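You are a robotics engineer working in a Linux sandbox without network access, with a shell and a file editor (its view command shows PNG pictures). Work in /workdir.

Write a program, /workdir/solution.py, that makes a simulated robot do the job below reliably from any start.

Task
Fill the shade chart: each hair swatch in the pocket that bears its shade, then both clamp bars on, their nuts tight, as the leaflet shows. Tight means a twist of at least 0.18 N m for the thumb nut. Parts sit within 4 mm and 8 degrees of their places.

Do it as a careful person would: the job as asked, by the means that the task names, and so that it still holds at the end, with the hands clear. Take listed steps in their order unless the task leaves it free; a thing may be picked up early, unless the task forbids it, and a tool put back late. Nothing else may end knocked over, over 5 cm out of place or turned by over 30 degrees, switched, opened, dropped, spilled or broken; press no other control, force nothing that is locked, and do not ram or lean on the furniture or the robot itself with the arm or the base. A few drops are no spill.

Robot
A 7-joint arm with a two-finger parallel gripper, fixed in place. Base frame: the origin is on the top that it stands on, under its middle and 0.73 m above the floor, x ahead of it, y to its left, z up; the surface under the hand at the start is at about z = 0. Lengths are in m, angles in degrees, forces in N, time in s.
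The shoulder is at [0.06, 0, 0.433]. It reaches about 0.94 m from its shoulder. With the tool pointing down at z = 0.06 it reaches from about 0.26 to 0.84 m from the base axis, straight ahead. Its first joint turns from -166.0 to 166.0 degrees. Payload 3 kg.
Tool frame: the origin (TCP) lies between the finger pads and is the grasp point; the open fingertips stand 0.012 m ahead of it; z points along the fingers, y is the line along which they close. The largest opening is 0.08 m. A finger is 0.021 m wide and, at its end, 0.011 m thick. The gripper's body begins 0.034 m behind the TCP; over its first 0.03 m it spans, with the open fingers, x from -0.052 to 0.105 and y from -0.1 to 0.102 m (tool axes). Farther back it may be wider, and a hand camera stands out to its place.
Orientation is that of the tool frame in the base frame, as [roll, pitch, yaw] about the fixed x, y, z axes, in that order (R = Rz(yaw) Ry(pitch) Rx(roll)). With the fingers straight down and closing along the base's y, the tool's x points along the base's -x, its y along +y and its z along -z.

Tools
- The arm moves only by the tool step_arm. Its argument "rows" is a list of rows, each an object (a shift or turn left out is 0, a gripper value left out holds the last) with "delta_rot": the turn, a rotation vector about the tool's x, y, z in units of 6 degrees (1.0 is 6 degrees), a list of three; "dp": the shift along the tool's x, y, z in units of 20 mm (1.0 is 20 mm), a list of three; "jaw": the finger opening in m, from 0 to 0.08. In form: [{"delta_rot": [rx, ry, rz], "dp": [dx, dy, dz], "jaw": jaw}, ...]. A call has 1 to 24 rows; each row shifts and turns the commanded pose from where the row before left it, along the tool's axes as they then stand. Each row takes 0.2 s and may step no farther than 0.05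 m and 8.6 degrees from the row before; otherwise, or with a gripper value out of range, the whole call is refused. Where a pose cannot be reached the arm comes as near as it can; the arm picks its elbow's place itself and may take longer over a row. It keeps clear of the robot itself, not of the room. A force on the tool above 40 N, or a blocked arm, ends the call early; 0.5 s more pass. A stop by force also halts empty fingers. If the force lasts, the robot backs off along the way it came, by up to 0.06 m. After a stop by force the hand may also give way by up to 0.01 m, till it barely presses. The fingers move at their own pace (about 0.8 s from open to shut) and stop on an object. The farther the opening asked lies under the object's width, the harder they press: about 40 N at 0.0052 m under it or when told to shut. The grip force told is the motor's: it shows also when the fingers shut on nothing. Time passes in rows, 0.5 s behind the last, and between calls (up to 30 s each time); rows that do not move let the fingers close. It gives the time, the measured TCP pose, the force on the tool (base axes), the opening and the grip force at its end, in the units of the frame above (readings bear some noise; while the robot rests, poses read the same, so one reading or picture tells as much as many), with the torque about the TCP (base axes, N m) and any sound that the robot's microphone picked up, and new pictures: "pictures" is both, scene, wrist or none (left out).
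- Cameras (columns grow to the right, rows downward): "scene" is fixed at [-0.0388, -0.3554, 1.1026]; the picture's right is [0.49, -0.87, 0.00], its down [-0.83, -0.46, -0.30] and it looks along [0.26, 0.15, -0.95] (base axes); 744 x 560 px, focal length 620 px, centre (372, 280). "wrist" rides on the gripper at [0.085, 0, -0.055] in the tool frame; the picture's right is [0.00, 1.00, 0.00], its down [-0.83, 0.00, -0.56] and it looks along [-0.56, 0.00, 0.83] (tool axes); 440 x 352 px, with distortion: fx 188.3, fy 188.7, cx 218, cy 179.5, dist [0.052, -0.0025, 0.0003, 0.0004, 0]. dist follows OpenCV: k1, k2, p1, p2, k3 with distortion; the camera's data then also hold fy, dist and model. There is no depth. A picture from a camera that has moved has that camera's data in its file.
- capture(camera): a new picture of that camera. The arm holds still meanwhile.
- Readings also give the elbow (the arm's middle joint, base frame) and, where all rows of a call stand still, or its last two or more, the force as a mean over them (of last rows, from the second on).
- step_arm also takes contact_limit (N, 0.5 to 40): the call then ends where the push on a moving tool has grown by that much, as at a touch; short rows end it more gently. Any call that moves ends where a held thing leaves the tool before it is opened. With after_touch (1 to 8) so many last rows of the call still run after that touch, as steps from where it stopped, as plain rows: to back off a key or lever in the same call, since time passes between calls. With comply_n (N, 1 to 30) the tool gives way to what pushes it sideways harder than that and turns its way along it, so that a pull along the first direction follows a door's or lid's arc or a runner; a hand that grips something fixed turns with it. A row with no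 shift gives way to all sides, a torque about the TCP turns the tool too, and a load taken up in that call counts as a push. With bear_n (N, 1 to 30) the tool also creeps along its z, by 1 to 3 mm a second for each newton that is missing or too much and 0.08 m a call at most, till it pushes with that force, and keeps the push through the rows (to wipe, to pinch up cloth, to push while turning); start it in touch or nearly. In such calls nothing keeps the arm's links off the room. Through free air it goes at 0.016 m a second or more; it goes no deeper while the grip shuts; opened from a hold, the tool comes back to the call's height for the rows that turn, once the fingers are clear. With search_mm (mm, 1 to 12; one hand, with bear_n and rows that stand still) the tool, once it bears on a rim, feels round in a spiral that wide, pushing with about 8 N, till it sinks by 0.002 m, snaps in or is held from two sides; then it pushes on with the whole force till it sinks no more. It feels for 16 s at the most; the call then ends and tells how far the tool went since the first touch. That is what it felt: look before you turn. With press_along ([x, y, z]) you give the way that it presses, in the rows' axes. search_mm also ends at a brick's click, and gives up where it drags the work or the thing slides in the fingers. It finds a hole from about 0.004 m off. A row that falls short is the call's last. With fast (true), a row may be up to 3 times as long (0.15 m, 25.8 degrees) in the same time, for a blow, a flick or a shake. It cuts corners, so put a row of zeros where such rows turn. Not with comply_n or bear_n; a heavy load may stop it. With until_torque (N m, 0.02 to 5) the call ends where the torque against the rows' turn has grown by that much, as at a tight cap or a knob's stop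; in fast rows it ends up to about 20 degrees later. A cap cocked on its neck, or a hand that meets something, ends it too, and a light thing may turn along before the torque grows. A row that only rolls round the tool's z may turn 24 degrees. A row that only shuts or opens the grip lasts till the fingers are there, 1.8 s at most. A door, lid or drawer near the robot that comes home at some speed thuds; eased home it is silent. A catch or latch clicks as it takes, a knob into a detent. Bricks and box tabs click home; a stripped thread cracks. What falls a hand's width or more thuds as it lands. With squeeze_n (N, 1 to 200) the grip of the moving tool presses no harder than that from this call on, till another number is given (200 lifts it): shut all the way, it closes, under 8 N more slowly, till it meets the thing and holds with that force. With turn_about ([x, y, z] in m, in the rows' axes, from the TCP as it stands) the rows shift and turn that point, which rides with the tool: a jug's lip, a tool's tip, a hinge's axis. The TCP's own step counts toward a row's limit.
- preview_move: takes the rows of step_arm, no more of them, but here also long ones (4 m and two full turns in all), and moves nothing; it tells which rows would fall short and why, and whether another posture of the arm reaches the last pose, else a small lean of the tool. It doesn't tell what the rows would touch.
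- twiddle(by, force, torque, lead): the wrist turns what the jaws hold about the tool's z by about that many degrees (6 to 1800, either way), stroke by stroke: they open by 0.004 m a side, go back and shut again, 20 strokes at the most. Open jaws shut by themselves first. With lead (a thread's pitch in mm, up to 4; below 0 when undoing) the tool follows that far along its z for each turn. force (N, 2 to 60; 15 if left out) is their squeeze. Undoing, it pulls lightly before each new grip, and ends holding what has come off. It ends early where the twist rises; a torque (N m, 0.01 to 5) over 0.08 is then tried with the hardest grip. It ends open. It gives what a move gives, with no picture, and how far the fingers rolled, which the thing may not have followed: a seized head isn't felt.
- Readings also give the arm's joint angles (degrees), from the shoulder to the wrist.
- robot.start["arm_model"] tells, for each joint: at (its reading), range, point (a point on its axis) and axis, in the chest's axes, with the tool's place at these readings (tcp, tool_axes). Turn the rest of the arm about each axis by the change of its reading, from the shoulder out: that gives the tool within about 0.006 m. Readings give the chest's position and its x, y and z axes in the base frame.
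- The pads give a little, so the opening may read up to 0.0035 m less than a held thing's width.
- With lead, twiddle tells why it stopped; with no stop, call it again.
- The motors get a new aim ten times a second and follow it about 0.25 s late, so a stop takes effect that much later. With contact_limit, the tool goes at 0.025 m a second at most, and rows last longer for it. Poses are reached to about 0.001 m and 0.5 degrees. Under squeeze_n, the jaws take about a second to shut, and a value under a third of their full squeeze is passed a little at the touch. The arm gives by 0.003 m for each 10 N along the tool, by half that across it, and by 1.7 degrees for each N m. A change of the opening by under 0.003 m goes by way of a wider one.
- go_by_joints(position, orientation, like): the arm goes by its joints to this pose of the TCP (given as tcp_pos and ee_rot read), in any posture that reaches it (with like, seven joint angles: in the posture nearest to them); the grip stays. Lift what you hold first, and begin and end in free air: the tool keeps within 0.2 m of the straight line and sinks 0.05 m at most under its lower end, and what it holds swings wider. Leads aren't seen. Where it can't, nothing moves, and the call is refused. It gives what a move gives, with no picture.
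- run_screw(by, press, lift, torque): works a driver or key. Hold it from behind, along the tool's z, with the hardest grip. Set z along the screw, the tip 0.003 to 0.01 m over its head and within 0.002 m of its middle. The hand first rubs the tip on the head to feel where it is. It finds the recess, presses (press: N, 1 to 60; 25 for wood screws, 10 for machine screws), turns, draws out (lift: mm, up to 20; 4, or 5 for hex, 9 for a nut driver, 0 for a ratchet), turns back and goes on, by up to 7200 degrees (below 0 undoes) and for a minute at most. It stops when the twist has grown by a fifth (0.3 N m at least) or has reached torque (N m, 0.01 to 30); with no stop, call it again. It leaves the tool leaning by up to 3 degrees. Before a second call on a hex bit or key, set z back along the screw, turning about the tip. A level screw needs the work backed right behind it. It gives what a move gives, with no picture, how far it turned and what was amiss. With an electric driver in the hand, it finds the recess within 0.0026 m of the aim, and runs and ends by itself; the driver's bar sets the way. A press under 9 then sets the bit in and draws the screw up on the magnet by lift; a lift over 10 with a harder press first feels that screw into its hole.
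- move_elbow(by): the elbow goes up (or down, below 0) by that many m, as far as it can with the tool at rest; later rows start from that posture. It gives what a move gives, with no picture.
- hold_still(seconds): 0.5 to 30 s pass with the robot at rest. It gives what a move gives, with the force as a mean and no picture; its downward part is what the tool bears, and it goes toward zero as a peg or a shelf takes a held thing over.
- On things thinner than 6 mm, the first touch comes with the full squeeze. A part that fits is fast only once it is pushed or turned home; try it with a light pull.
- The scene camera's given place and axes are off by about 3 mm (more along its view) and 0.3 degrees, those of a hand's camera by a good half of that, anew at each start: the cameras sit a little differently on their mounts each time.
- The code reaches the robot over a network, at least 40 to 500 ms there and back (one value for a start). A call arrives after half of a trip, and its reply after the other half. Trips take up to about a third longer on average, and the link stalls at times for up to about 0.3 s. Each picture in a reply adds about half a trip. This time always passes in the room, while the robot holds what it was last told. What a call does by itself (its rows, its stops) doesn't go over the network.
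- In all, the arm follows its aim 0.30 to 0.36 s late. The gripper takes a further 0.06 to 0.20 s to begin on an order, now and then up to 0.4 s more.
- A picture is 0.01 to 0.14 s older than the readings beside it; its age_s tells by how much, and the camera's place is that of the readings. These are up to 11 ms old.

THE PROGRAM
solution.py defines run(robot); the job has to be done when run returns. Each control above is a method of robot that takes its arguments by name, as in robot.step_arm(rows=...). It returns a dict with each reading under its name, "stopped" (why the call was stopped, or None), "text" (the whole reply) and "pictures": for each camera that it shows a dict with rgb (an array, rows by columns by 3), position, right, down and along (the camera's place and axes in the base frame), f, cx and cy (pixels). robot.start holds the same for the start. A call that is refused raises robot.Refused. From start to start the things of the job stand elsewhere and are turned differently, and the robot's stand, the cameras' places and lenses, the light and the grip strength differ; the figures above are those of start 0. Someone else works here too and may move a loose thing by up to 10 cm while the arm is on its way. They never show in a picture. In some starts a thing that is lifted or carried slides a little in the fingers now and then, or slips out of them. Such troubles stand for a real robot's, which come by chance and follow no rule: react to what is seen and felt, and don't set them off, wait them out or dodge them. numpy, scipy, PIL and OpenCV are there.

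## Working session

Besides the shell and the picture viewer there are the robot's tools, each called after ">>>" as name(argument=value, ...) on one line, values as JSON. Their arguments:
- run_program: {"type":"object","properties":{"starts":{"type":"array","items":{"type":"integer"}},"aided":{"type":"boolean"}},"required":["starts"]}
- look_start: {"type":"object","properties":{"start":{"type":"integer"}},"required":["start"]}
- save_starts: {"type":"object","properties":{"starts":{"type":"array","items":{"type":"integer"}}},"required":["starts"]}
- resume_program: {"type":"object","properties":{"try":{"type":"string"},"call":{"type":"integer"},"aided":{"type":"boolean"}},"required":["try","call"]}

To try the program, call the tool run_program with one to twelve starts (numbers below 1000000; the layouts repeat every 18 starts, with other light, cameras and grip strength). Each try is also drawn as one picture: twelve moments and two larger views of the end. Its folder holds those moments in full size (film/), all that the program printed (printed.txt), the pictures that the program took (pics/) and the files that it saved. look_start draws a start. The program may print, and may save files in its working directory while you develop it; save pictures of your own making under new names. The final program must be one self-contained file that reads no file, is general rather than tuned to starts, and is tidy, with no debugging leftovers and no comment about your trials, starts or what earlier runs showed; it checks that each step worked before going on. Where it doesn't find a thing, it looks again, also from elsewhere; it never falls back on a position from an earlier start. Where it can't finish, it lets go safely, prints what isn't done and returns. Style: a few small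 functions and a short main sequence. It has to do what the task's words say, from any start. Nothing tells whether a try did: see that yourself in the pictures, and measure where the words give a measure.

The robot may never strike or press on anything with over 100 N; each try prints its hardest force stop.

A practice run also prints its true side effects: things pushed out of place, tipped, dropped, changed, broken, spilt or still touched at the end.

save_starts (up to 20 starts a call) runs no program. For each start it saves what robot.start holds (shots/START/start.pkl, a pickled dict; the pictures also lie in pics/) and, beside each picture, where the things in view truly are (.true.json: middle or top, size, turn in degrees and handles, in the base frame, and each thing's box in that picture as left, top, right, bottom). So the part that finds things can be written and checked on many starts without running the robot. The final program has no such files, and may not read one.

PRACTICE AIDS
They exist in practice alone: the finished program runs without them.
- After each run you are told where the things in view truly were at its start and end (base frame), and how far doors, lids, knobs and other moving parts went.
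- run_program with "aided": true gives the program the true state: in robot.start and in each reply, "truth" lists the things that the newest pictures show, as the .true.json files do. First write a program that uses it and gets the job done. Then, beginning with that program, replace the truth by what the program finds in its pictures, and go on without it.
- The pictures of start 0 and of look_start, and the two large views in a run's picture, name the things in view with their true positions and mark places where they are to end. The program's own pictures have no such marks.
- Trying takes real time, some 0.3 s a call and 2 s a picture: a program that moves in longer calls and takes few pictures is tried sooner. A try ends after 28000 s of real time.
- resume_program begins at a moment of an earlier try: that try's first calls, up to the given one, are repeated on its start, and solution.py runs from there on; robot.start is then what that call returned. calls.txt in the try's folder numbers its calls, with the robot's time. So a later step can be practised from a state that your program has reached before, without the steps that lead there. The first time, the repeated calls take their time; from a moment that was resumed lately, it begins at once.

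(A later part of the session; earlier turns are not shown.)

```bash
cd /workdir/dev; cat src/b_vision.py
```

```text
# ---------------------------------------------------------------- pictures

WHITE, PINK = np.float32([-0.15, -0.08]), np.float32([-0.8, -0.43])


def tool_pose(reply):
    pose = level(*reply['tcp_pos'])
    pose[:3, :3] = Rotation.from_euler('xyz', reply['ee_rot'], degrees=True).as_matrix()
    return pose


def camera_mount(reply):
    """The hand camera's stated pose in the tool frame."""
    lens = reply['pictures']['wrist']
    pose = level(*lens['position'])
    pose[:3, :3] = Rotation.from_matrix(np.column_stack([lens['right'], lens['down'], lens['along']])).as_matrix()
    return between(tool_pose(reply), pose)


def ramp(values, low, high):
    return np.clip((values - low) / (high - low), 0, 1)


class View:
    """A picture of the hand camera. Colours are (log brightness, log green/red, log green/blue)."""

    def __init__(self, reply, mount):
        self.lens = lens = reply['pictures']['wrist']
        self.tool, self.mount = tool_pose(reply), mount
        self.eye = (self.tool @ mount)[:3, 3]
        self.rgb = lens['rgb'].astype(np.float32)
        log = np.log(cv2.GaussianBlur(self.rgb, (0, 0), 0.6) + 4)
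        self.colour = np.dstack([log.mean(2), log[..., 1] - log[..., 0], log[..., 1] - log[..., 2]])
        self.free = 1 - self.cover(self.tool @ fingers(reply['finger_gap']), 3)
        self.free[-20:] = 0

    def pixels(self, points):
        """Columns and rows of points of the room; those behind the camera land far outside."""
        x, y, z = np.moveaxis(placed(np.linalg.inv(self.tool @ self.mount), points), -1, 0)
        z = np.maximum(z, 0.4 * np.hypot(x, y) + 1e-6)
        x, y = x / z, y / z
        k1, k2, p1, p2, k3 = self.lens['dist']
        r = x * x + y * y
        radial = 1 + r * (k1 + r * (k2 + r * k3))
        x, y = (x * radial + 2 * p1 * x * y + p2 * (r + 2 * x * x),
                y * radial + 2 * p2 * x * y + p1 * (r + 2 * y * y))
        return np.stack([self.lens['cx'] + self.lens['f'] * x, self.lens['cy'] + self.lens['fy'] * y], -1)

    def sample(self, image, points):
        """The image's values at a table (rows, columns, 3) of points; 0 outside the picture."""
        return cv2.remap(image, self.pixels(points).astype(np.float32), None, cv2.INTER_LINEAR)

    def cover(self, solids, margin=0):
        """The mask of the pixels that these boxes cover, grown by a margin in pixels."""
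        mask = np.zeros(self.rgb.shape[:2], np.uint8)
        cube = lattice(*[np.linspace(-1, 1, 11) / MM] * 3)
        for box in solids:
            pixels = self.pixels(placed(box, cube))
            pixels = pixels[np.linalg.norm(pixels - (self.lens['cx'], self.lens['cy']), axis=1) < 2.5 * self.lens['f']]
            if len(pixels):
                cv2.fillConvexPoly(mask, cv2.convexHull(pixels.round().astype(np.int32)), 1)
        return cv2.dilate(mask, np.ones((2 * margin + 1,) * 2, np.uint8)).astype(np.float32)

    def against(self, tint):
        """The colours relative to those of the surface of this tint around each pixel."""
        tinted = self.colour - np.float32([0, *tint])
        tinted[(self.rgb.max(2) > 245) & (self.rgb.min(2) > 150), 1:] = WHITE
        weight = (np.linalg.norm(tinted[..., 1:], axis=2) < 0.05) * self.free

        def spread(image):
            return cv2.GaussianBlur(image, (0, 0), 9) + 0.02 * cv2.blur(image, (121, 121)) + 1e-4 * image.mean()
        tinted[..., 0] -= spread(weight * tinted[..., 0]) / (spread(weight) + 1e-12)
        return tinted


def evenly_lit(view, tint, board):
    """The view's colours against the table, without the broad shadows on the white board."""
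    colour, size = view.against(tint), int(8 / view.eye[2])
    white = cv2.blur(cv2.morphologyEx(colour[..., 0], cv2.MORPH_CLOSE, np.ones((size, size))), (size // 2,) * 2)
    colour[..., 0] -= view.cover(board, 2) * (white - 0.65)
    return colour


def ground(frame, xs, ys, z):
    """A table of points on a level plane; xs and ys are in m."""
    return placed(frame, np.dstack([*np.meshgrid(xs, ys, indexing='ij'), np.full((len(xs), len(ys)), z)]))


def mosaic(views, images, points):
    """The images laid onto the points, each trusted most right below its camera, and where any shows."""
    total, weights = 0, 1e-12
    for view, image in zip(views, images):
        ray = points - view.eye
        weight = (view.sample(view.free, points) > 0.99) * (ray[..., 2] ** 2 / (ray ** 2).sum(2)) ** 4
        total, weights = total + weight * view.sample(image, points), weights + weight
    return (total / weights).astype(np.float32), weights > 1e-4


def table_tint(views):
    """The commonest tint around the robot."""
    points = ground(level(), np.arange(0, 0.6, 0.005), np.arange(-0.5, 0.5, 0.005), 0)
    maps = [mosaic(views, [view.colour[..., k].copy() for view in views], points) for k in (1, 2)]
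    tints = np.column_stack([image[seen] for image, seen in maps])
    tint = np.median(tints, 0)
    for width in (0.1, 0.05, 0.03):
        tint = np.median(tints[np.linalg.norm(tints - tint, axis=1) < width], 0)
    return tint


def tint_gap(colour, tint):
    return np.linalg.norm(colour[..., 1:] - np.float32(tint), axis=-1)


def off_table(colour):
    return ramp(tint_gap(colour, 0), 0.05, 0.13)


def whiteness(colour):
    return ramp(colour[..., 0], 0.05, 0.35) * ramp(tint_gap(colour, WHITE), 0.2, 0.1) * off_table(colour)


def pinkness(colour):
    return ramp(tint_gap(colour, PINK), 0.6, 0.25)


def greyness(colour):
    return ramp(colour[..., 0], 0.35, 0) * ramp(tint_gap(colour, WHITE), 0.25, 0.12) * off_table(colour)


def match_level(views, images, template, size, z, headings, centre, reach, cell):
    """Yields (score, pose) of the best place for each heading of a template(x, y) on a plane."""
    xs, ys = (np.arange(-s, s + cell / 2, cell) for s in size)
    pattern = template(*np.meshgrid(xs / MM, ys / MM, indexing='ij')).astype(np.float32)
    span = np.arange(-reach - max(size), reach + max(size), cell)
    image, _ = mosaic(views, images, ground(level(*centre), span, span, z))
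    for heading in headings:
        turn = cv2.getRotationMatrix2D((-span[0] / cell,) * 2, -heading, 1)
        scores = cv2.matchTemplate(cv2.warpAffine(image, turn, image.shape), pattern, cv2.TM_CCORR)
        i, j = np.unravel_index(scores.argmax(), scores.shape)
        yield scores[i, j] / pattern[pattern > 0].sum(), level(*centre, 0, heading) @ level(span[i] + size[0], span[j] + size[1])


# ---------------------------------------------------------------- fitting models to edges

def find_edges(view, image, points, tangents, brighter, span, least):
    """Looks across each model edge for the steepest rise of the image toward its brighter side.

    Gives the points whose edge was found, the pixels found and the edges' normals in the picture.
    """
    pixel = view.pixels(points)
    along, across = (view.pixels(points + 1e-4 * way) - pixel for way in (tangents, brighter))
    normal = along[:, ::-1] * (1, -1) / (np.linalg.norm(along, axis=1, keepdims=True) + 1e-12)
    scale = (normal * across).sum(1, keepdims=True) / 1e-4
    normal *= np.sign(scale)
    steps = np.arange(-16, 16.1, 0.25)
    line = pixel[:, None] + steps[:, None] * normal[:, None]
    where = [line[..., 1], line[..., 0]]
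    rise = gaussian_filter1d(map_coordinates(image, where, order=1, mode='nearest'), 2.5, order=1) * 4
    rise[(np.abs(steps) > np.maximum(1.5, span * np.abs(scale))) | (map_coordinates(view.free, where, order=1) < 0.99)] = 0
    best = rise.argmax(1).clip(1, len(steps) - 2)
    left, peak, right = (rise[np.arange(len(best)), best + k] for k in (-1, 0, 1))
    found = (peak > least) & (left > 0) & (right > 0)
    offset = steps[best] + 0.125 * (left - right) / np.minimum(left - 2 * peak + right, -1e-9)
    return found, (pixel + offset[:, None] * normal)[found], normal[found]


def chart_edges():
    """Points on the outlines of the board and of its colour patches, with the way to the white side."""
    x0, x1, y0, y1, _, z = BOARD
    edges = [(lattice([x0], np.linspace(y0 + 4, y1 - 4, 20), [z]), (1, 0, 0)),
             (lattice([x1], np.linspace(y0 + 4, y1 - 4, 20), [z]), (-1, 0, 0))]
    edges += [(lattice([-110, -100, -90, -80, 15, 25, 75, 85, 95, 105], [y], [z]), (0, -np.sign(y), 0)) for y in (y0, y1)]
    for x, y in POCKETS:
        edges.append((lattice([x + 24], y + np.linspace(-11, 11, 5), [z]), (1, 0, 0)))
        edges += [(lattice([x + 18, x + 21], [y + 15 * side], [z]), (0, side, 0)) for side in (-1, 1)]
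    return (np.concatenate([points for points, _ in edges]),
            np.concatenate([np.tile(way, (len(points), 1)) for points, way in edges]))


def fit_chart(views, chart, spans, stiffness):
    """Refines the chart's pose and the camera's seat on its mount; gives both and the share of edges that fit."""
    points, white = chart_edges()
    mount = views[0].mount

    def poses(x):
        return chart @ level(x[0] * MM, x[1] * MM, 0, x[2]), mount @ twist(x[3:6] * MM, x[6:])

    def misfit(x):
        pose, seat = poses(x)
        errors = []
        for view, (found, pixel, normal) in zip(views, seen):
            view.mount = seat
            errors.append(((view.pixels(placed(pose, points[found])) - pixel) * normal).sum(1))
        return np.concatenate(errors + [stiffness * x[3:6] / 2, stiffness * x[6:] / 0.2])

    x = np.zeros(9)
    for span in spans:
        pose = poses(x)[0]
        way = white @ pose[:3, :3].T
        seen = [find_edges(view, view.rgb.min(2), placed(pose, points), np.cross(way, (0, 0, 1)), way, span, 6)
                for view in views]
        x = least_squares(misfit, x, loss='cauchy', f_scale=0.3).x
    errors = np.abs(misfit(x)[:-6])
    return *poses(x), (errors < 0.5).sum() / max(len(errors), 100)


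def find_chart(views, tint):
    """The rough pose of the white board with its two dark rows, and how well it matches."""
    def template(x, y):
        board = (x > BOARD[0]) & (x < BOARD[1]) & (y > BOARD[2]) & (y < BOARD[3])
        dark = np.any([(np.abs(x - px - 8) < 16) & (np.abs(y - py) < 15) for px, py in POCKETS], axis=0)
        return np.where(board, np.where(dark, -1., 1.), -2.)
    images = [whiteness(view.against(tint)) for view in views]
    return max(match_level(views, images, template, (0.148, 0.184), 0.01, range(-90, 91, 2), (0.3, 0), 0.3, 0.004),
               key=lambda match: match[0])


def pocket_shades(views, chart):
    """The colour of the patch at each pocket, relative to the white board beside it."""
    shades = []
    for x, y in POCKETS:
        patch = placed(chart, lattice([x + 19, x + 20.5], np.linspace(y - 9, y + 9, 5), [10]))[None]
        board = placed(chart, lattice([x + 42, x - 25], np.linspace(y - 9, y + 9, 5), [10]))[None]
        readings = [np.median(view.sample(view.colour, patch)[0], 0) - np.median(view.sample(view.colour, board)[0], 0)
                    for view in views if min(view.sample(view.free, p).min() for p in (patch, board)) > 0.99]
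        shades.append(np.median(readings, 0))
    return np.array(shades)


def find_leaflet(views, tint, chart):
    """The pose of the leaflet, from the line on which its front stands behind the chart."""
    def template(x, y):
        return np.where((x > 0) & (np.abs(y) < 210), 1., -1.)
    images = [off_table(view.against(tint)) for view in views]
    headings = heading_of(chart) + np.arange(-30, 31, 2)
    _, foot = max(match_level(views, images, template, (0.016, 0.232), 0, headings, (chart @ level(0.2))[:2, 3], 0.1, 0.004),
                  key=lambda match: match[0])
    return foot


# ---------------------------------------------------------------- finding the loose parts

def mirrored(half, z):
    return np.array([(x, side * y, z) for x, y in half for side in (-1, 1)]) * MM


def ring(radius, z, count=12):
    angles = np.arange(count) * 2 * np.pi / count
    return np.column_stack([radius * np.cos(angles), radius * np.sin(angles), np.full(count, z)]) * MM


LOOP = mirrored([(-20, 4), (-26, 5.5), (-32, 7), (-38, 8.3), (-44, 9), (-50, 8.3), (-55, 6), (-58, 2)], 9)
BY_LOOP = mirrored([(-17, 11), (-25, 14), (-33, 16.5), (-42, 18), (-51, 17.5), (-59, 14.5), (-65, 9), (-68, 3), (-44, 0)], 8)
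EDGEWISE = mirrored([(x, 2.5) for x in range(-16, -60, -6)], 20)
BY_EDGEWISE = mirrored([*((x, 12) for x in range(-17, -66, -8)), (-69, 3)], 13)
TAG = lattice([-5.5, 0, 5.5], [-7.5, -4, 0, 4, 7.5], [18])
BY_TAG = np.concatenate([lattice([9], [-7, 0, 7], [18]), lattice([-4, 4], [-12, 12], [17])])
NUT = np.concatenate([ring(5, 18), ring(10, 18), ring(11, 9)])
BY_NUT = ring(15.5, 16, 24)
TIPPED = lattice([-7, 0, 7], [-11, -5, 5, 11], [14])
BY_TIPPED = mirrored([(-12, 2), (-12, 6), (-5, 16), (5, 16), (12, 6), (12, 2)], 24)


def spread_out(places, points):
    """The points of a model at each of several places (x, y, heading)."""
    cos, sin = np.cos(np.radians(places[:, 2:])), np.sin(np.radians(places[:, 2:]))
    return np.dstack([places[:, :1] + cos * points[:, 0] - sin * points[:, 1],
                      places[:, 1:2] + sin * points[:, 0] + cos * points[:, 1], 0 * cos + points[:, 2]])


def climb(score, places, steps):
    """Moves the best of the places (x, y, heading) uphill on a score, in ever finer steps; gives its score and pose."""
    moves = np.array(list(itertools.product((0, -1, 1, -2, 2), repeat=3))) * steps
    for scale in (1, 1, 0.5, 0.25, 0.1):
        places = places[score(places).argmax()] + scale * moves
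    scores = score(places)
    x, y, heading = places[scores.argmax()]
    return scores.max(), level(x, y, 0, heading)


def spots(view, image, z, size):
    """The places on a level plane where the image has a bright spot of about this size."""
    span = np.arange(-1.5, 1.5, 0.006) * view.eye[2]
    points = ground(level(*view.eye[:2]), span, span, z)
    plan, blur = view.sample(image, points), size / 3 / (span[1] - span[0])
    plan = cv2.GaussianBlur(plan, (0, 0), blur) - cv2.GaussianBlur(plan, (0, 0), 3 * blur)
    return points[(plan == maximum_filter(plan, 9)) & (plan > 0.26)][:, :2]


def steepness(view, pose):
    """1 for a thing right below the camera, less for one that is seen at a slant."""
    ray = view.eye - pose[:3, 3]
    return ray[2] / np.linalg.norm(ray)


def face_of(view, pose, margin=0):
    """The picture of a tag's top in steps of 0.25 mm, with a margin in mm."""
    xs, ys = (np.arange(-half - margin, half + margin + 0.1, 0.25) * MM for half in (5.5, 7.5))
    return view.sample(view.colour, ground(pose, xs, ys, 0.018))[..., 0].copy()


def likeness(view, face, pose, play):
    """How well a tag's print shows within this many mm of the pose, from -1 to 1."""
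    return cv2.matchTemplate(face_of(view, pose, play), face, cv2.TM_CCOEFF_NORMED).max()


def ink(view, pose):
    """How much darker than its surroundings the print on a tag's top is."""
    face = face_of(view, pose, -1)
    return np.percentile(cv2.morphologyEx(face, cv2.MORPH_BLACKHAT, np.ones((19, 19))), 90)


def loop_colours(view, colour, pose, loop):
    """A loop's colour against the table, and against the white of its tag."""
    hair = view.sample(colour, placed(pose, loop[:, None] + lattice([-2, 0, 2], [-1, 0, 1], [0]))).reshape(-1, 3)
    white = np.percentile(view.sample(colour, placed(pose, TAG)[None])[..., 0], 80)
    middling = np.median(hair, 0)
    return middling, np.array([np.percentile(hair[:, 0], 25) - white, *middling[1:]])


def find_swatches(view, colour, hair, white):
    """Swatches: a loop where the hair image is high, lying flat or edgewise at a tag where the white image is."""
    def score(hair, shape, places):
        loop, by_loop, tag, by_tag = (view.sample(image, spread_out(places, points)).mean(1) for image, points in
                                      zip((hair, hair, white, white), (*shape, TAG, BY_TAG)))
        return np.maximum(loop - 0.7 * by_loop, 0) * np.sqrt(np.maximum(tag - 0.4 * by_tag, 0))

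    headings, steps, strength = np.arange(0, 360, 6), (0.0015, 0.0015, 2.5), tint_gap(colour, 0)
    ways = np.column_stack([np.cos(np.radians(headings)), np.sin(np.radians(headings))])
    for spot in (*spots(view, white, 0.016, 0.016)[:, None] + 0 * ways, *spots(view, hair, 0.009, 0.03)[:, None] + 0.042 * ways):
        places = np.column_stack([spot, headings])
        for loop, by_loop, quarters in ((LOOP, BY_LOOP, 2), (EDGEWISE, BY_EDGEWISE, 1)):
            scores = score(hair, (loop, by_loop), places)
            if scores.max() < 0.15:
                continue
            vivid = np.percentile(view.sample(strength, spread_out(places[[scores.argmax()]], loop)), 80)
            without_glow = hair * (strength > 0.4 * vivid - 0.05)
            best, pose = climb(partial(score, without_glow, (loop, by_loop)), places, steps)
            printed = ink(view, pose) > 0.1
            shown = view.sample(view.free, placed(pose, [*BY_TAG, *BY_LOOP])[None]).mean() > 0.85
            if shown and (best > 0.45 if loop is LOOP else best > 0.6 and not printed):
                yield Part('swatch', pose, best * steepness(view, pose), *loop_colours(view, colour, pose, loop),
                           quarters=0 if printed else quarters)


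def find_nuts(view, grey):
    """Nuts: round patches of the grey image, with a hole if they are upside down, or square ones if they are tipped."""
    def score(inside, outline, places):
        around = spread_out(places, outline)
        around[..., 2] *= ((around[..., :2] - places[:, None, :2]) * (view.eye[:2] - places[:, None, :2])).sum(2) < 0
        return view.sample(grey, spread_out(places, inside)).mean(1) - view.sample(grey, around).mean(1)

    for x, y in spots(view, grey, 0.012, 0.024):
        places = np.array([(x, y, heading) for heading in range(0, 180, 10)])
        standing, pose = climb(partial(score, NUT, BY_NUT), places[:1], (0.0015, 0.0015, 0))
        tipped, tipped_pose = climb(partial(score, TIPPED, BY_TIPPED), places, (0.0015, 0.0015, 4))
        hole, rim = (view.sample(view.colour, placed(pose, ring(radius, 18))[None])[..., 0].mean() for radius in (1.5, 6))
        if standing > 0.6 and view.sample(view.free, placed(pose, BY_NUT)[None]).min() > 0.99:
            best, pose, quarters = (tipped, tipped_pose, 1) if tipped > standing else (standing, pose, 2 * (rim - hole > 0.25))
            yield Part('nut', pose, best * steepness(view, pose), quarters=quarters)


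def find_bars(views, images, centre, reach):
    """The long pink strips within reach of a centre, the best first."""
    def template(x, y):
        return np.where((np.abs(x) < 153) & (np.abs(y) < 8), 1., np.where(np.abs(x) < 153, -0.3, -2.))
    matches = match_level(views, images, template, (0.162, 0.018), 0.01, np.arange(-90, 90, 1.5), centre, reach, 0.003)
    score, pose = max(matches, key=lambda match: match[0])
    if score < 0.5:
        return []
    bar = Part('bar', pose, score)
    return [bar] + find_bars(views, [image * (1 - view.cover(bar.boxes(), 3)) for view, image in zip(views, images)], centre, reach)


def distinct(parts):
    """The first of each group of sightings that lie on one another; a dark loop can pass for a nut, so nuts give way."""
    kept = []
    for part in sorted(parts, key=lambda part: part.kind == 'nut'):
        if all(clearance(part.boxes(), other.boxes()) > -0.007 for other in kept if (other.kind == 'bar') == (part.kind == 'bar')):
            kept.append(part)
    return kept


def slide(view, kind, pose, reach):
    """How far along its x a part lies from the pose, by the tag's or nut's far edge or the bar's hole; else None."""
    if kind == 'swatch':
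        image, inside, outside = -view.colour[..., 1], *(lattice([x], np.linspace(-6, 6, 25), [18]) for x in (6.5, 8.1))
    elif kind == 'nut':
        image, inside, outside = -view.colour[..., 0], *(np.roll(ring(radius, 18, 72), 6, 0)[:13] for radius in (11.1, 12.5))
    else:
        image, inside, outside = -view.colour[..., 0], *(ring(radius, 12, 24) for radius in (2.4, 4.3))
    shifts = np.arange(-reach, reach, 0.0001)
    places = np.column_stack([pose[:2, 3] + shifts[:, None] * pose[:2, 0], np.full(len(shifts), heading_of(pose))])
    inside, outside = (spread_out(places, points + (0, 0, pose[2, 3])) for points in (inside, outside))
    step = gaussian_filter1d((view.sample(image, inside) - view.sample(image, outside)).mean(1), 3)
    step *= view.sample(view.free, outside).mean(1) > 0.5
    return shifts[step.argmax()] if step.max() > 0.04 and 0 < step.argmax() < len(shifts) - 1 else None


def bar_sits(view, tint, pose):
    """Whether a bar shows at this pose, with both of its ends in their places."""
    pink = pinkness(view.against(tint))
    shares = [[view.sample(pink, placed(pose, lattice([end * x], [-5, 0, 5], [12]))[None]).mean() for x in (150, 156.5)] for end in (-1, 1)]
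    note('ends', np.round(shares, 2).tolist())  #DBG
    return all(inside - outside > 0.4 for inside, outside in shares)


def refit_bar(view, tint, bar):
    """The bar as a close view shows it, by its sides and its middle hole; None if these don't show."""
    colour, along = view.against(tint), np.linspace(-80, 80, 21)
    pink = pinkness(colour) * view.free

    def sides(places):
        return (view.sample(pink, spread_out(places, lattice(along, [-6.5, 6.5], [12]))).mean(1)
                - view.sample(pink, spread_out(places, lattice(along, [-10, 10], [11]))).mean(1))
    score, pose = climb(sides, np.array([[*bar.pose[:2, 3], heading_of(bar.pose)]]), (0.002, 0.002, 1))
    shift = slide(view, 'bar', pose, 0.025) if score > 0.35 else None
    return None if shift is None else Part('bar', pose @ level(shift), score)


# ---------------------------------------------------------------- finding a part that has fallen anyhow

def ball(radius):
    points = lattice(*[(-1, 0, 1)] * 3)
    points = points[points.any(1)]
    return radius * MM * points / np.linalg.norm(points, axis=1, keepdims=True)


MIDDLE = {'swatch': np.array([-0.04, 0, 0.009]), 'bar': np.array([0, 0, 0.006]), 'nut': np.array([0, 0, 0.009])}
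CORE = {'swatch': np.concatenate([LOOP, lattice([-11, -15], [0], [9])]),
        'bar': lattice(np.linspace(-148, 148, 16), [-3, 3], [3, 9]),
        'nut': ball(8) + MIDDLE['nut']}
SHELL = {'swatch': np.concatenate([BY_LOOP, LOOP[::2] + (0, 0, 0.012), LOOP[1::2] - (0, 0, 0.012), lattice([0, 3], [0], [9])]),
         'bar': np.concatenate([lattice(np.linspace(-148, 148, 6), [-10, 10], [-4, 16]), lattice([-160, 160], [-3, 3], [3, 9])]),
         'nut': ball(18) + MIDDLE['nut']}
BALLS = {'swatch': (np.concatenate([LOOP, lattice([0], [0], [9])]), np.r_[np.full(len(LOOP), 0.005), 0.009]),
         'bar': (lattice(np.linspace(-148, 148, 38), [0], [6]), 0.006),
         'nut': (ring(5, 9, 6), 0.009)}


def resemblance(colour, part):
    """How much each pixel has the colour of this part, from 0 to 1."""
    if part.kind != 'swatch':
        return pinkness(colour) if part.kind == 'bar' else greyness(colour + np.float32([0.3, 0, 0]))
    gap = colour - part.colour
    if part.colour[0] < -0.5:
        gap[..., 0] = np.maximum(gap[..., 0], 0)
    gap = np.linalg.norm(gap * (0.25, 1, 1), axis=-1)
    return ramp(gap / (0.12 + 0.25 * tint_gap(part.colour, WHITE)), 1.2, 0.6).astype(np.float32)


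class Volume:
    """A grid over an area of the table that tells how well the views agree that a colour fills each cell."""

    def __init__(self, area, views, images, masks, supports):
        self.cell = max(np.ptp(area.points, axis=0).max() / 260, 0.002)
        self.corner = np.array([*area.min_bound, 0.001])
        xs, ys, zs = (np.arange(low, high, self.cell) for low, high in zip(self.corner, (*area.max_bound, 0.07)))
        self.relief = np.zeros((len(xs), len(ys)), np.float32)
        for points in sorted(map(corners, supports), key=lambda points: points[:, 2].max()):
            outline = cv2.convexHull(self.cells(points)[1::-1].T.round().astype(np.int32))
            cv2.fillConvexPoly(self.relief, outline, points[:, 2].max())
        self.values = np.dstack([self.layer(ground(level(), xs, ys, z), views, images, masks) for z in zs])
        self.values *= (zs > self.relief[..., None]) & (area.find_simplex(ground(level(), xs, ys, 0)[..., None, :2]) >= 0)

    @staticmethod
    def layer(points, views, images, masks):
        """The nearer views count for more, and it takes more than one far view to be sure."""
        total, weights = 0, 3
        for view, image, mask in zip(views, images, masks):
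            weight = view.sample(mask, points) / ((points - view.eye) ** 2).sum(2)
            total, weights = total + weight * view.sample(image, points), weights + weight
        return (total / weights) ** 2

    def cells(self, points):
        return np.moveaxis((points - self.corner) / self.cell, -1, 0)

    def peaks(self):
        blurred = gaussian_filter(self.values, 0.007 / self.cell)
        peaks = np.argwhere(blurred == maximum_filter(blurred, 9))
        return self.corner + self.cell * peaks[np.argsort(-blurred[tuple(peaks.T)])[:4]]

    def score(self, kind, places):
        """How well a part fills the colour and rests on what is below, at places (middle, roll, pitch, heading)."""
        turns = Rotation.from_euler('xyz', places[:, 3:], degrees=True).as_matrix().swapaxes(1, 2)
        core, shell, balls = ((points - MIDDLE[kind]) @ turns + places[:, None, :3] for points in (CORE[kind], SHELL[kind], BALLS[kind][0]))
        inside, outside = (map_coordinates(self.values, self.cells(points), order=1).mean(1) for points in (core, shell))
        gap = (balls[..., 2] - BALLS[kind][1] - map_coordinates(self.relief, self.cells(balls)[:2], order=0)).min(1)
        return inside - 0.7 * outside - 15 * np.maximum(np.abs(gap + 0.001) - 0.003, 0) - (np.abs(places[:, 4]) > 45)

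    def fit(self, kind, peak):
        """The best score and place for a part near a peak, by random steps that get ever finer."""
        chance, places = np.random.default_rng(0), np.array([[*peak, 0, 0, heading] for heading in range(0, 360, 10)])
        spread = np.r_[np.full(3, 0.03 if kind == 'bar' else 0.008), 40, 12, 20]
        for scale in 0.8 ** np.arange(22):
            tries = places[chance.integers(len(places), size=1000)] + scale * spread * chance.normal(size=(1000, 6))
            places = np.concatenate([places, tries])
            places = places[np.argsort(-self.score(kind, places))[:30]]
        return self.score(kind, places)[0], places[0]


def find_stray(views, images, like, supports, hidden, area):
    """The best match over an area for a part like this one, at any height and slant; hidden boxes don't count."""
    volume = Volume(area, views, images, [view.free * (1 - view.cover(hidden, 1)) for view in views], supports)
    score, place = max((volume.fit(like.kind, peak) for peak in volume.peaks()), key=lambda fit: fit[0])
    middle = level(*place[:3], place[5]) @ twist(turn=(0, place[4] * (like.kind != 'nut'), 0))
    return Part(like.kind, middle @ level(*-MIDDLE[like.kind]), score, like.colour, like.shade)


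def loop_shows(views, tint, seat):
    """The share of a seated swatch's loop that shows in its colour."""
    images = [resemblance(view.against(tint), seat) for view in views]
    return mosaic(views, images, placed(seat.pose, LOOP)[None])[0].mean()
```

```bash
cd /workdir/dev; cat src/c_motion.py src/d_bench.py
```

```text
# ---------------------------------------------------------------- moving

PLENTY = 0.006
TRAVEL = np.array([0.006, 1, 1, 0.004, 0.004])


class Setback(Exception):
    """A step did not come off; the text says what was seen or felt."""


def polar(pose):
    """A hand pose as a station round the shoulder: (azimuth, radius, height, roll, lean)."""
    x, y = pose[:2, 3] - SHOULDER[:2]
    azimuth, heading = np.degrees(np.arctan2(y, x)), heading_of(pose)
    forward, _, up = level(heading=-heading)[:3, :3] @ pose[:3, 2]
    return np.array([azimuth, np.hypot(x, y), pose[2, 3], MID_ROLL + wrapped(heading - azimuth - MID_ROLL),
                     np.degrees(np.arctan2(-forward, -up))])


def from_polar(azimuth, radius, z, roll, lean):
    x, y = SHOULDER[:2] + radius * np.array([np.cos(np.radians(azimuth)), np.sin(np.radians(azimuth))])
    return hand_pose(x, y, z, azimuth + roll, lean)


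def travel(start, goal):
    """About how far the hand's outer parts move between two stations."""
    return np.linalg.norm((goal - start) * TRAVEL)


def sweep(start, goal):
    """The poses of a move between two stations, easing in and out."""
    azimuth, radius, z, roll, lean = goal - start
    rows = max(np.linalg.norm([np.radians(azimuth) * max(start[1], goal[1]), radius, z]) / 0.04,
               np.hypot(azimuth + roll, lean) / 8)
    pace = np.r_[0.5, np.ones(max(0, int(np.ceil(rows - 1.1)))), 0.5, 0.1]
    return [from_polar(*start + share * (goal - start)) for share in np.cumsum(pace) / pace.sum()]


def line(start, goal, stride):
    """The poses of a straight move."""
    step = between(start, goal)
    count = int(max(np.linalg.norm(step[:3, 3]) / stride, np.linalg.norm(turn_of(step)) / 8) + 0.999)
    return [start @ twist(step[:3, 3] * k / count, turn_of(step) * k / count) for k in range(1, count + 1)]


def advance(start, goal, free):
    """The last free station on the direct way from one station to another."""
    for station in np.linspace(start, goal, int(travel(start, goal) / 0.012) + 2)[1:]:
        if not free(station):
            return start
        start = station
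    return goal


def straightened(way, free):
    """The way without the corners that it can do without."""
    if len(way) < 3:
        return way
    last = next(k for k in range(len(way) - 1, 0, -1) if k == 1 or advance(way[0], way[k], free) is way[k])
    return [way[0], *straightened(way[last:], free)]


def plain_ways(start, goal, free):
    """Yields the direct way between two stations and those by one corner, as far as they are free."""
    middle = (start + goal) / 2
    stops = ([np.r_[middle[0], radius, z, middle[3:]]] for z in (middle[2], 0.16, 0.24) for radius in (0.4, 0.32))
    for stop in ([], *stops):
        way = [start, *stop, goal]
        if all(advance(first, second, free) is second for first, second in zip(way, way[1:])):
            yield way


def detours(start, goal, free):
    """Yields free ways between two stations: two trees grow from the ends toward random stations until they meet."""
    chance, trees = np.random.default_rng(0), ([[start]], [[goal]])
    low = np.min([start, goal, (180, 0.25, 0.06, 180, 0)], axis=0) - (20, 0, 0, 40, 0)
    high = np.max([start, goal, (-180, 0.45, 0.25, -180, 35)], axis=0) + (20, 0, 0, 40, 0)
    for turn in range(600):
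        target = start + chance.random() * (goal - start) + chance.normal(size=5) * min(0.04 + 0.004 * turn, 0.15) / TRAVEL
        target = target.clip(low, high)
        for tree in trees[::(-1) ** turn]:
            way = min(tree, key=lambda way: travel(way[-1], target))
            end = advance(way[-1], target, free)
            tree.append([*way, end])
            met, target = end is target, end
        if met:
            way, trees = straightened(trees[0][-1] + trees[1][-1][-2::-1], free), ([[start]], [[goal]])
            yield way


def roomiest(options, slack):
    """The first option with plenty of slack, else the one with the most; None if there is no room at all."""
    best, most = None, 0
    for option in options:
        found = slack(option)
        if found > most:
            best, most = option, found
        if most >= PLENTY:
            break
    return best


class Arm:
    """Keeps track of the commanded pose, so that moves can be given as poses in the base frame."""

    def __init__(self, robot):
        self.robot = robot
        self.take(robot.start)

    def call(self, control, **arguments):
        try:
            return getattr(self.robot, control)(**arguments)
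        except self.robot.Refused as refusal:
            raise Setback(f'the robot refused a move: {refusal}') from refusal

    def take(self, reply, aim=None):
        self.reply, self.pose, self.gap = reply, tool_pose(reply), reply['finger_gap']
        self.aim = self.pose if aim is None else aim

    def rows(self, poses):
        """The rows through the poses, in steps that the robot takes without rounding, and where they end."""
        aim, rows = self.aim, []
        for pose in poses:
            step = between(aim, pose)
            shift, turn = step[:3, 3].round(4), turn_of(step).round(2)
            aim = aim @ twist(shift, turn)
            rows.append({'dp': (shift / 0.02).tolist(), 'delta_rot': (turn / 6).tolist()})
        return rows, aim

    def follow(self, poses, jaw=None, picture=False, **options):
        """Runs through the poses; tells whether the hand got to the last one."""
        for first in range(0, len(poses), 24):
            rows, aim = self.rows(poses[first:first + 24])
            if jaw is not None and first == 0:
                rows[0]['jaw'] = float(jaw)
            if picture and first + 24 >= len(poses):
                options['pictures'] = 'wrist'
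            reply = self.call('step_arm', rows=rows, **options)
            error = between(aim, tool_pose(reply))
            arrived = not (reply['stopped'] or any('out of reach' in key for key in reply)
                           or np.linalg.norm(error[:3, 3]) > 0.012 or np.linalg.norm(turn_of(error)) > 4)
            self.take(reply, aim if arrived else None)
            if not arrived:
                return False
        return True

    def reaches(self, poses):
        """Whether the arm could run through the poses."""
        rows, _ = self.rows(poses[::-(len(poses) // 23 + 1)][::-1])
        return 'every row is in reach' in self.call('preview_move', rows=rows)['text']

    def pose_at(self, joints):
        """The hand pose at these joint angles."""
        model, pose = self.robot.start['arm_model'], level(*self.robot.start['chest position'])
        for angle, at, point, axis in zip(joints, model['at'], np.array(model['point']), np.array(model['axis'])):
            pose = pose @ twist(point, axis * (angle - at)) @ twist(-point)
        return pose @ np.vstack([np.column_stack([*model['tool_axes'], model['tcp']]), (0, 0, 0, 1)])

    def take_posture(self, joints):
        pose = self.pose_at(joints)
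        angles = Rotation.from_matrix(pose[:3, :3]).as_euler('xyz', degrees=True)
        self.take(self.call('go_by_joints', position=pose[:3, 3].tolist(), orientation=angles.tolist(), like=list(joints)))

    def raise_elbow(self):
        """Sets the elbow upright again if it has strayed to one side."""
        (x, y), (u, v) = (place[:2] - SHOULDER[:2] for place in (placed(self.pose, (0, 0, -0.207)), np.array(self.reply['elbow'])))
        if abs(x * v - y * u) > 0.05 * np.hypot(x, y):
            self.take(self.call('move_elbow', by=0.15), self.aim)

    def grip(self, opening, picture=False, **options):
        self.follow([self.aim] * 2, opening, picture, **options)

    def trim(self, goal):
        """Shifts the hand till it reads the goal's place; the small error of its turn stays."""
        for gain in (1, 0.5):
            error = goal[:3, 3] - self.pose[:3, 3]
            if np.linalg.norm(error) < 0.0004:
                break
            self.follow([level(*gain * error) @ self.aim] * 2)
        self.aim = level(*goal[:3, 3] - self.aim[:3, 3]) @ self.aim

    def lower(self, z, force, stride=0.002):
        """Goes straight down to a height, or till it meets this force."""
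        self.follow(line(self.aim, raised(self.aim, z - self.aim[2, 3]), stride), contact_limit=force)

    def feel_in(self, width, force):
        """Feels round on a rim, in a spiral this wide in mm, till the held part sinks in."""
        self.take(self.call('step_arm', rows=[{}] * 4, bear_n=force, search_mm=width, press_along=(-self.aim[2, :3]).tolist()))


# ---------------------------------------------------------------- the bench

OPEN_AIR = 0.07
LOOP_TO_PATCH = np.array([0.3, -0.12, -0.07])
OVER_CHART = ((0.06, 0, 0.17, 0, 20), (0, 0.08, 0.1, 90, 15), (0.05, 0.07, 0.085, 0, 15),
              (-0.02, 0, 0.09, 0, 15), (0.05, -0.07, 0.085, 0, 15), (0, -0.08, 0.1, -90, 15))
EASY_BENDS = ((-8, 0, 152, 0, 36), (-22, 0, 156, 0, 46), (-25, 0, 145, 0, 60))
ARCS = ((0.42, 80), (0.3, 125), (0.54, 110))


def mismatch(part, seat):
    """How badly a part suits a seat: a swatch by its shade, the others by how far off they lie."""
    if seat.kind == 'swatch':
        return np.linalg.norm((part.colour - seat.shade) * (0.4, 1, 1))
    return 0.3 * apart(part.pose, seat.pose)


def around(groups):
    """The area that groups of points span on the table, with a margin."""
    return Delaunay((np.concatenate(list(groups))[:, None] + ring(40, 0, 8)).reshape(-1, 3)[:, :2])


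class Bench:
    """The arm, and what is known of the things around it."""

    def __init__(self, robot):
        self.arm = Arm(robot)
        self.mount = camera_mount(robot.start)
        self.tint = self.table = self.chart = self.held = None
        self.board = self.leaflet = NOTHING
        self.loose, self.empty, self.filled, self.shunned = [], [], [], []

    def low_things(self, but=None):
        return np.concatenate([self.board, solids(part for part in self.loose + self.filled if part is not but)])

    def load(self):
        return NOTHING if self.held is None else self.held.boxes()

    def room(self, pose, opening, load, passing):
        """The room to spare round the hand; only in passing must the fingers and their load keep off the low things too."""
        whole = pose @ np.concatenate([HAND, fingers(opening), load])
        low = np.concatenate([self.low_things(), CLUTTER if passing else TABLE])
        return min(PLENTY, clearance(whole, STAND) - 0.009, clearance(whole, self.leaflet) - 0.015,
                   clearance(forearm(pose), self.leaflet), clearance(whole if passing else pose @ HAND, low) - 0.002)

    def slack(self, pose, opening, load=NOTHING, passing=False):
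        """What there is to spare at a hand pose, in room and in the joints' range; below 0 the hand cannot be there."""
        x, y, z = placed(np.linalg.inv(pose), SHOULDER)
        wrist = np.hypot(np.hypot(x, y) - 0.088, z + 0.207) - 0.216
        return min(wrist, (ROLL_RANGE - abs(polar(pose)[3] - MID_ROLL)) * MM, self.room(pose, opening, load, passing))

    def way_up(self, pose, opening, load=NOTHING):
        """The best pose straight above a low one for moving off, at most in the open air, and its slack."""
        lowest = min(corners(box)[:, 2].min() for box in pose @ np.concatenate([fingers(opening), load]))
        least = min(self.slack(pose, opening, load), 0) - 0.001
        tops = itertools.takewhile(lambda top: self.slack(top, opening, load) > least,
                                   (raised(pose, rise) for rise in np.arange(0, max(OPEN_AIR - lowest, 0) + 0.004, 0.005)))
        return max(((top, self.slack(top, opening, load, True)) for top in tops), key=lambda found: (found[1], found[0][2, 3]))

    def access(self, pose, opening, load=NOTHING):
        """The slack for coming to a low pose and leaving it; it counts for less where the hand has failed before."""
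        here = self.slack(pose, opening, load)
        failures = sum(travel(polar(pose), station) < 0.04 for station in self.shunned)
        return here if here < 0 else min(here, self.way_up(pose, opening, load)[1]) * 0.1 ** failures

    def plan(self, goal, opening):
        """The poses up from where the hand is, and those from there across and down to the goal; None if there are none."""
        arm, load = self.arm, self.load()
        tops = self.way_up(arm.aim, arm.gap, load), self.way_up(goal, opening, load)
        ends = [polar(top) for top, _ in tops]

        def free(station):
            need = min(PLENTY, *(slack + 0.1 * travel(end, station) for end, (_, slack) in zip(ends, tops)))
            return self.slack(from_polar(*station), opening, load, True) > need - 0.001
        up, down = line(arm.aim, tops[0][0], 0.02), [*line(tops[1][0], goal, 0.02), goal]
        ways = itertools.chain(plain_ways(*ends, free), detours(*ends, free)) if tops[1][1] > -0.002 else []
        for way in itertools.islice(ways, 8):
            across = [pose for leg in zip(way, way[1:]) for pose in sweep(*leg)]
            if arm.reaches([*up, *across, *down, raised(goal, -0.02)]):
                note('go', len(up), len(across), len(way), polar(goal).round(3))  #DBG
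                return up, across + down
        return None

    def unwind(self):
        """Takes the arm by its joints to an easy posture, out of one in which its wrist is wound up."""
        arm, load = self.arm, self.load()
        arm.follow(line(arm.aim, self.way_up(arm.aim, arm.gap, load)[0], 0.02))
        now, need = np.array(arm.reply['joint angles']), self.room(arm.pose, arm.gap, load, True) - 0.002
        for turn, bends, roll in itertools.product((0, 20, -20, 45, -45), EASY_BENDS, (0, -70, -140, 60)):
            joints = [polar(arm.pose)[0] + turn, *bends, roll]
            if all(self.room(arm.pose_at(step), arm.gap, load, True) > need for step in np.linspace(now, joints, 50)):
                note('UNWIND', now, joints)  #DBG
                arm.take_posture(joints)
                break
        self.check_hold()

    def go(self, goal, opening=None, picture=False):
        """Takes the hand up, across and down to the goal; it opens on the way across."""
        arm, passing_gap = self.arm, self.arm.gap if opening is None else opening
        legs = self.plan(goal, passing_gap)
        if legs is None:
            self.unwind()
            legs = self.plan(goal, passing_gap)
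        if legs is None:
            self.shunned.append(polar(goal))
            raise Setback('there is no room to get there')
        up, on = legs
        arrived = arm.follow(up + on, None, picture) if opening is None else arm.follow(up) and arm.follow(on, opening, picture)
        self.check_hold()
        if not arrived:
            raise Setback(f'the arm did not get there: {arm.reply["stopped"]}')

    def check_hold(self):
        if self.held is not None and self.arm.gap < 0.008:
            self.held = None
            raise Setback('it has slipped out of the fingers')

    def view(self):
        return View(self.arm.reply, self.mount)

    def look(self, pose):
        self.go(pose, picture=True)
        view = self.view()
        self.arm.raise_elbow()
        return view

    def look_from(self, poses):
        """The views from those of the poses that the hand can get to."""
        views = []
        for pose in poses:
            if self.slack(pose, self.arm.gap, passing=True) > 0:
                with suppress(Setback):
                    views.append(self.look(pose))
        if not views:
            raise Setback('the hand gets to no place to look from')
        return views

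    def look_around(self, radius, spread):
        """Views of the table from an arc above everything on it."""
        azimuths = np.linspace(-spread, spread, 6) * (1 if polar(self.arm.aim)[0] < 0 else -1)
        return self.look_from(from_polar(azimuth, radius, 0.31, 0, 25) for azimuth in azimuths)

    def look_over_chart(self):
        return self.look_from(self.chart @ hand_pose(*where) for where in OVER_CHART)

    def sightings(self, views, bars=None):
        """The loose parts in the views; the bars are searched for unless they are given."""
        fixed = np.concatenate([self.board, self.leaflet, STAND, solids(self.filled)])
        colours = [view.against(self.tint) for view in views]
        masks = [view.free * (1 - view.cover(fixed, 1)) for view in views]
        if bars is None:
            bars = find_bars(views, [pinkness(colour) * mask for colour, mask in zip(colours, masks)], (0.3, 0), 0.4)
        parts = []
        for view, colour, mask in zip(views, colours, masks):
            mask, white = mask * (1 - view.cover(solids(bars))), whiteness(colour)
            parts += find_swatches(view, colour, off_table(colour) * (1 - white) * mask, white * mask)
            parts += find_nuts(view, greyness(colour) * mask)
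        parts = bars + distinct(sorted((part for part in parts if part.score > 0.42), key=lambda part: -part.score))
        return [part for part in parts if clearance(part.boxes(), self.board) > -0.004]

    def search(self, seat):
        """Finds the loose parts anew, from more and more places until the one for this seat shows; gives the views."""
        views = []
        for arc in ARCS:
            views += self.look_around(*arc)
            self.loose = self.sightings(views)
            if self.part_for(seat):
                break
        return views

    def find_fallen(self, seat, views):
        """The seat's part, however it lies: it is searched for everywhere, and then from close by."""
        def search(area):
            known = np.concatenate([self.low_things(), self.leaflet, STAND])
            return find_stray(views, self.tint, seat, known, np.concatenate([self.leaflet, STAND]), area)
        views += self.look_over_chart()
        for _ in range(3):
            stray = search(self.table)
            x, y, _ = placed(stray.pose, MIDDLE[seat.kind])
            note('stray', seat.name, stray.score, stray.pose[:3, 3] * 1e3, heading_of(stray.pose), truth_gap(stray))  #DBG
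            azimuth = polar(hand_pose(x, y, 0, 0))[0]
            views += self.look_from(level(x, y, 0, azimuth + roll) @ hand_pose(0.04, 0, z, 0, 15)
                                    for roll, z in ((-50, 0.11), (0, 0.2), (0, 0.11), (50, 0.11)))
            stray = search(around(corners(box) for box in stray.boxes()))
            note('stray', seat.name, stray.score, stray.pose[:3, 3] * 1e3, heading_of(stray.pose), truth_gap(stray))  #DBG
            if stray.score > 0.45:
                return stray
        raise Setback('it is nowhere to be seen')

    def locate_chart(self):
        """Finds the chart and the leaflet, and calibrates the camera on the chart; gives the views taken."""
        views = []
        for arc in ARCS:
            views += self.look_around(*arc)
            self.tint = table_tint(views)
            score, chart = find_chart(views, self.tint)
            if score > 0.3:
                self.chart, self.mount, _ = fit_chart(views, chart, (0.006, 0.004, 0.002), 1)
                self.board, self.leaflet = self.chart @ CHART, find_leaflet(views, self.tint, self.chart) @ LEAFLET
                close = self.look_over_chart()
                self.chart, self.mount, share = fit_chart(views + close, self.chart, (0.004, 0.003, 0.002, 0.0015), 0.3)
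                note('chart', self.chart[:2, 3] * 1e3, heading_of(self.chart), share, len(close))  #DBG
                if share > 0.6:
                    return views, close
        raise Setback('the chart is not to be seen')

    def study(self):
        """Finds the chart, its seats with their shades, and the loose parts."""
        arm = self.arm
        arm.follow([arm.aim, *line(arm.aim, raised(arm.aim, max(0.31 - arm.aim[2, 3], 0)), 0.03)], 0)
        views, close = self.locate_chart()
        self.board = self.chart @ CHART
        self.loose = self.sightings(views)
        self.table = around([corners(self.board[0]), *(part.pose[None, :3, 3] for part in self.loose)])
        shades = pocket_shades(views + close, self.chart)
        self.empty = [Seat('swatch', self.chart @ level(x * MM, y * MM, 0.01), name=f'swatch {k + 1}', shade=shade)
                      for k, ((x, y), shade) in enumerate(zip(POCKETS, shades + LOOP_TO_PATCH))]
        for seat in self.empty:
            seat.colour = self.part_for(seat).colour if self.part_for(seat) else seat.shade
        self.empty += [Seat(kind, self.chart @ level(x * MM, 0, z, 90), name=f'{row} {kind}')
                       for kind, z in (('bar', 0.029), ('nut', 0.041)) for x, row in zip(ROWS, ('far', 'near'))]

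    def part_for(self, seat):
        """The loose part that falls to a seat when all are shared out, or None."""
        parts, seats = ([thing for thing in things if thing.kind == seat.kind] for things in (self.loose, self.empty))
        gaps = np.reshape([mismatch(part, other) for part in parts for other in seats], (len(parts), len(seats)))
        for i, j in zip(*linear_sum_assignment(np.minimum(gaps, 0.6) ** 2)):
            if seats[j] is seat and gaps[i, j] < 0.5:
                return parts[i]
        return None
```

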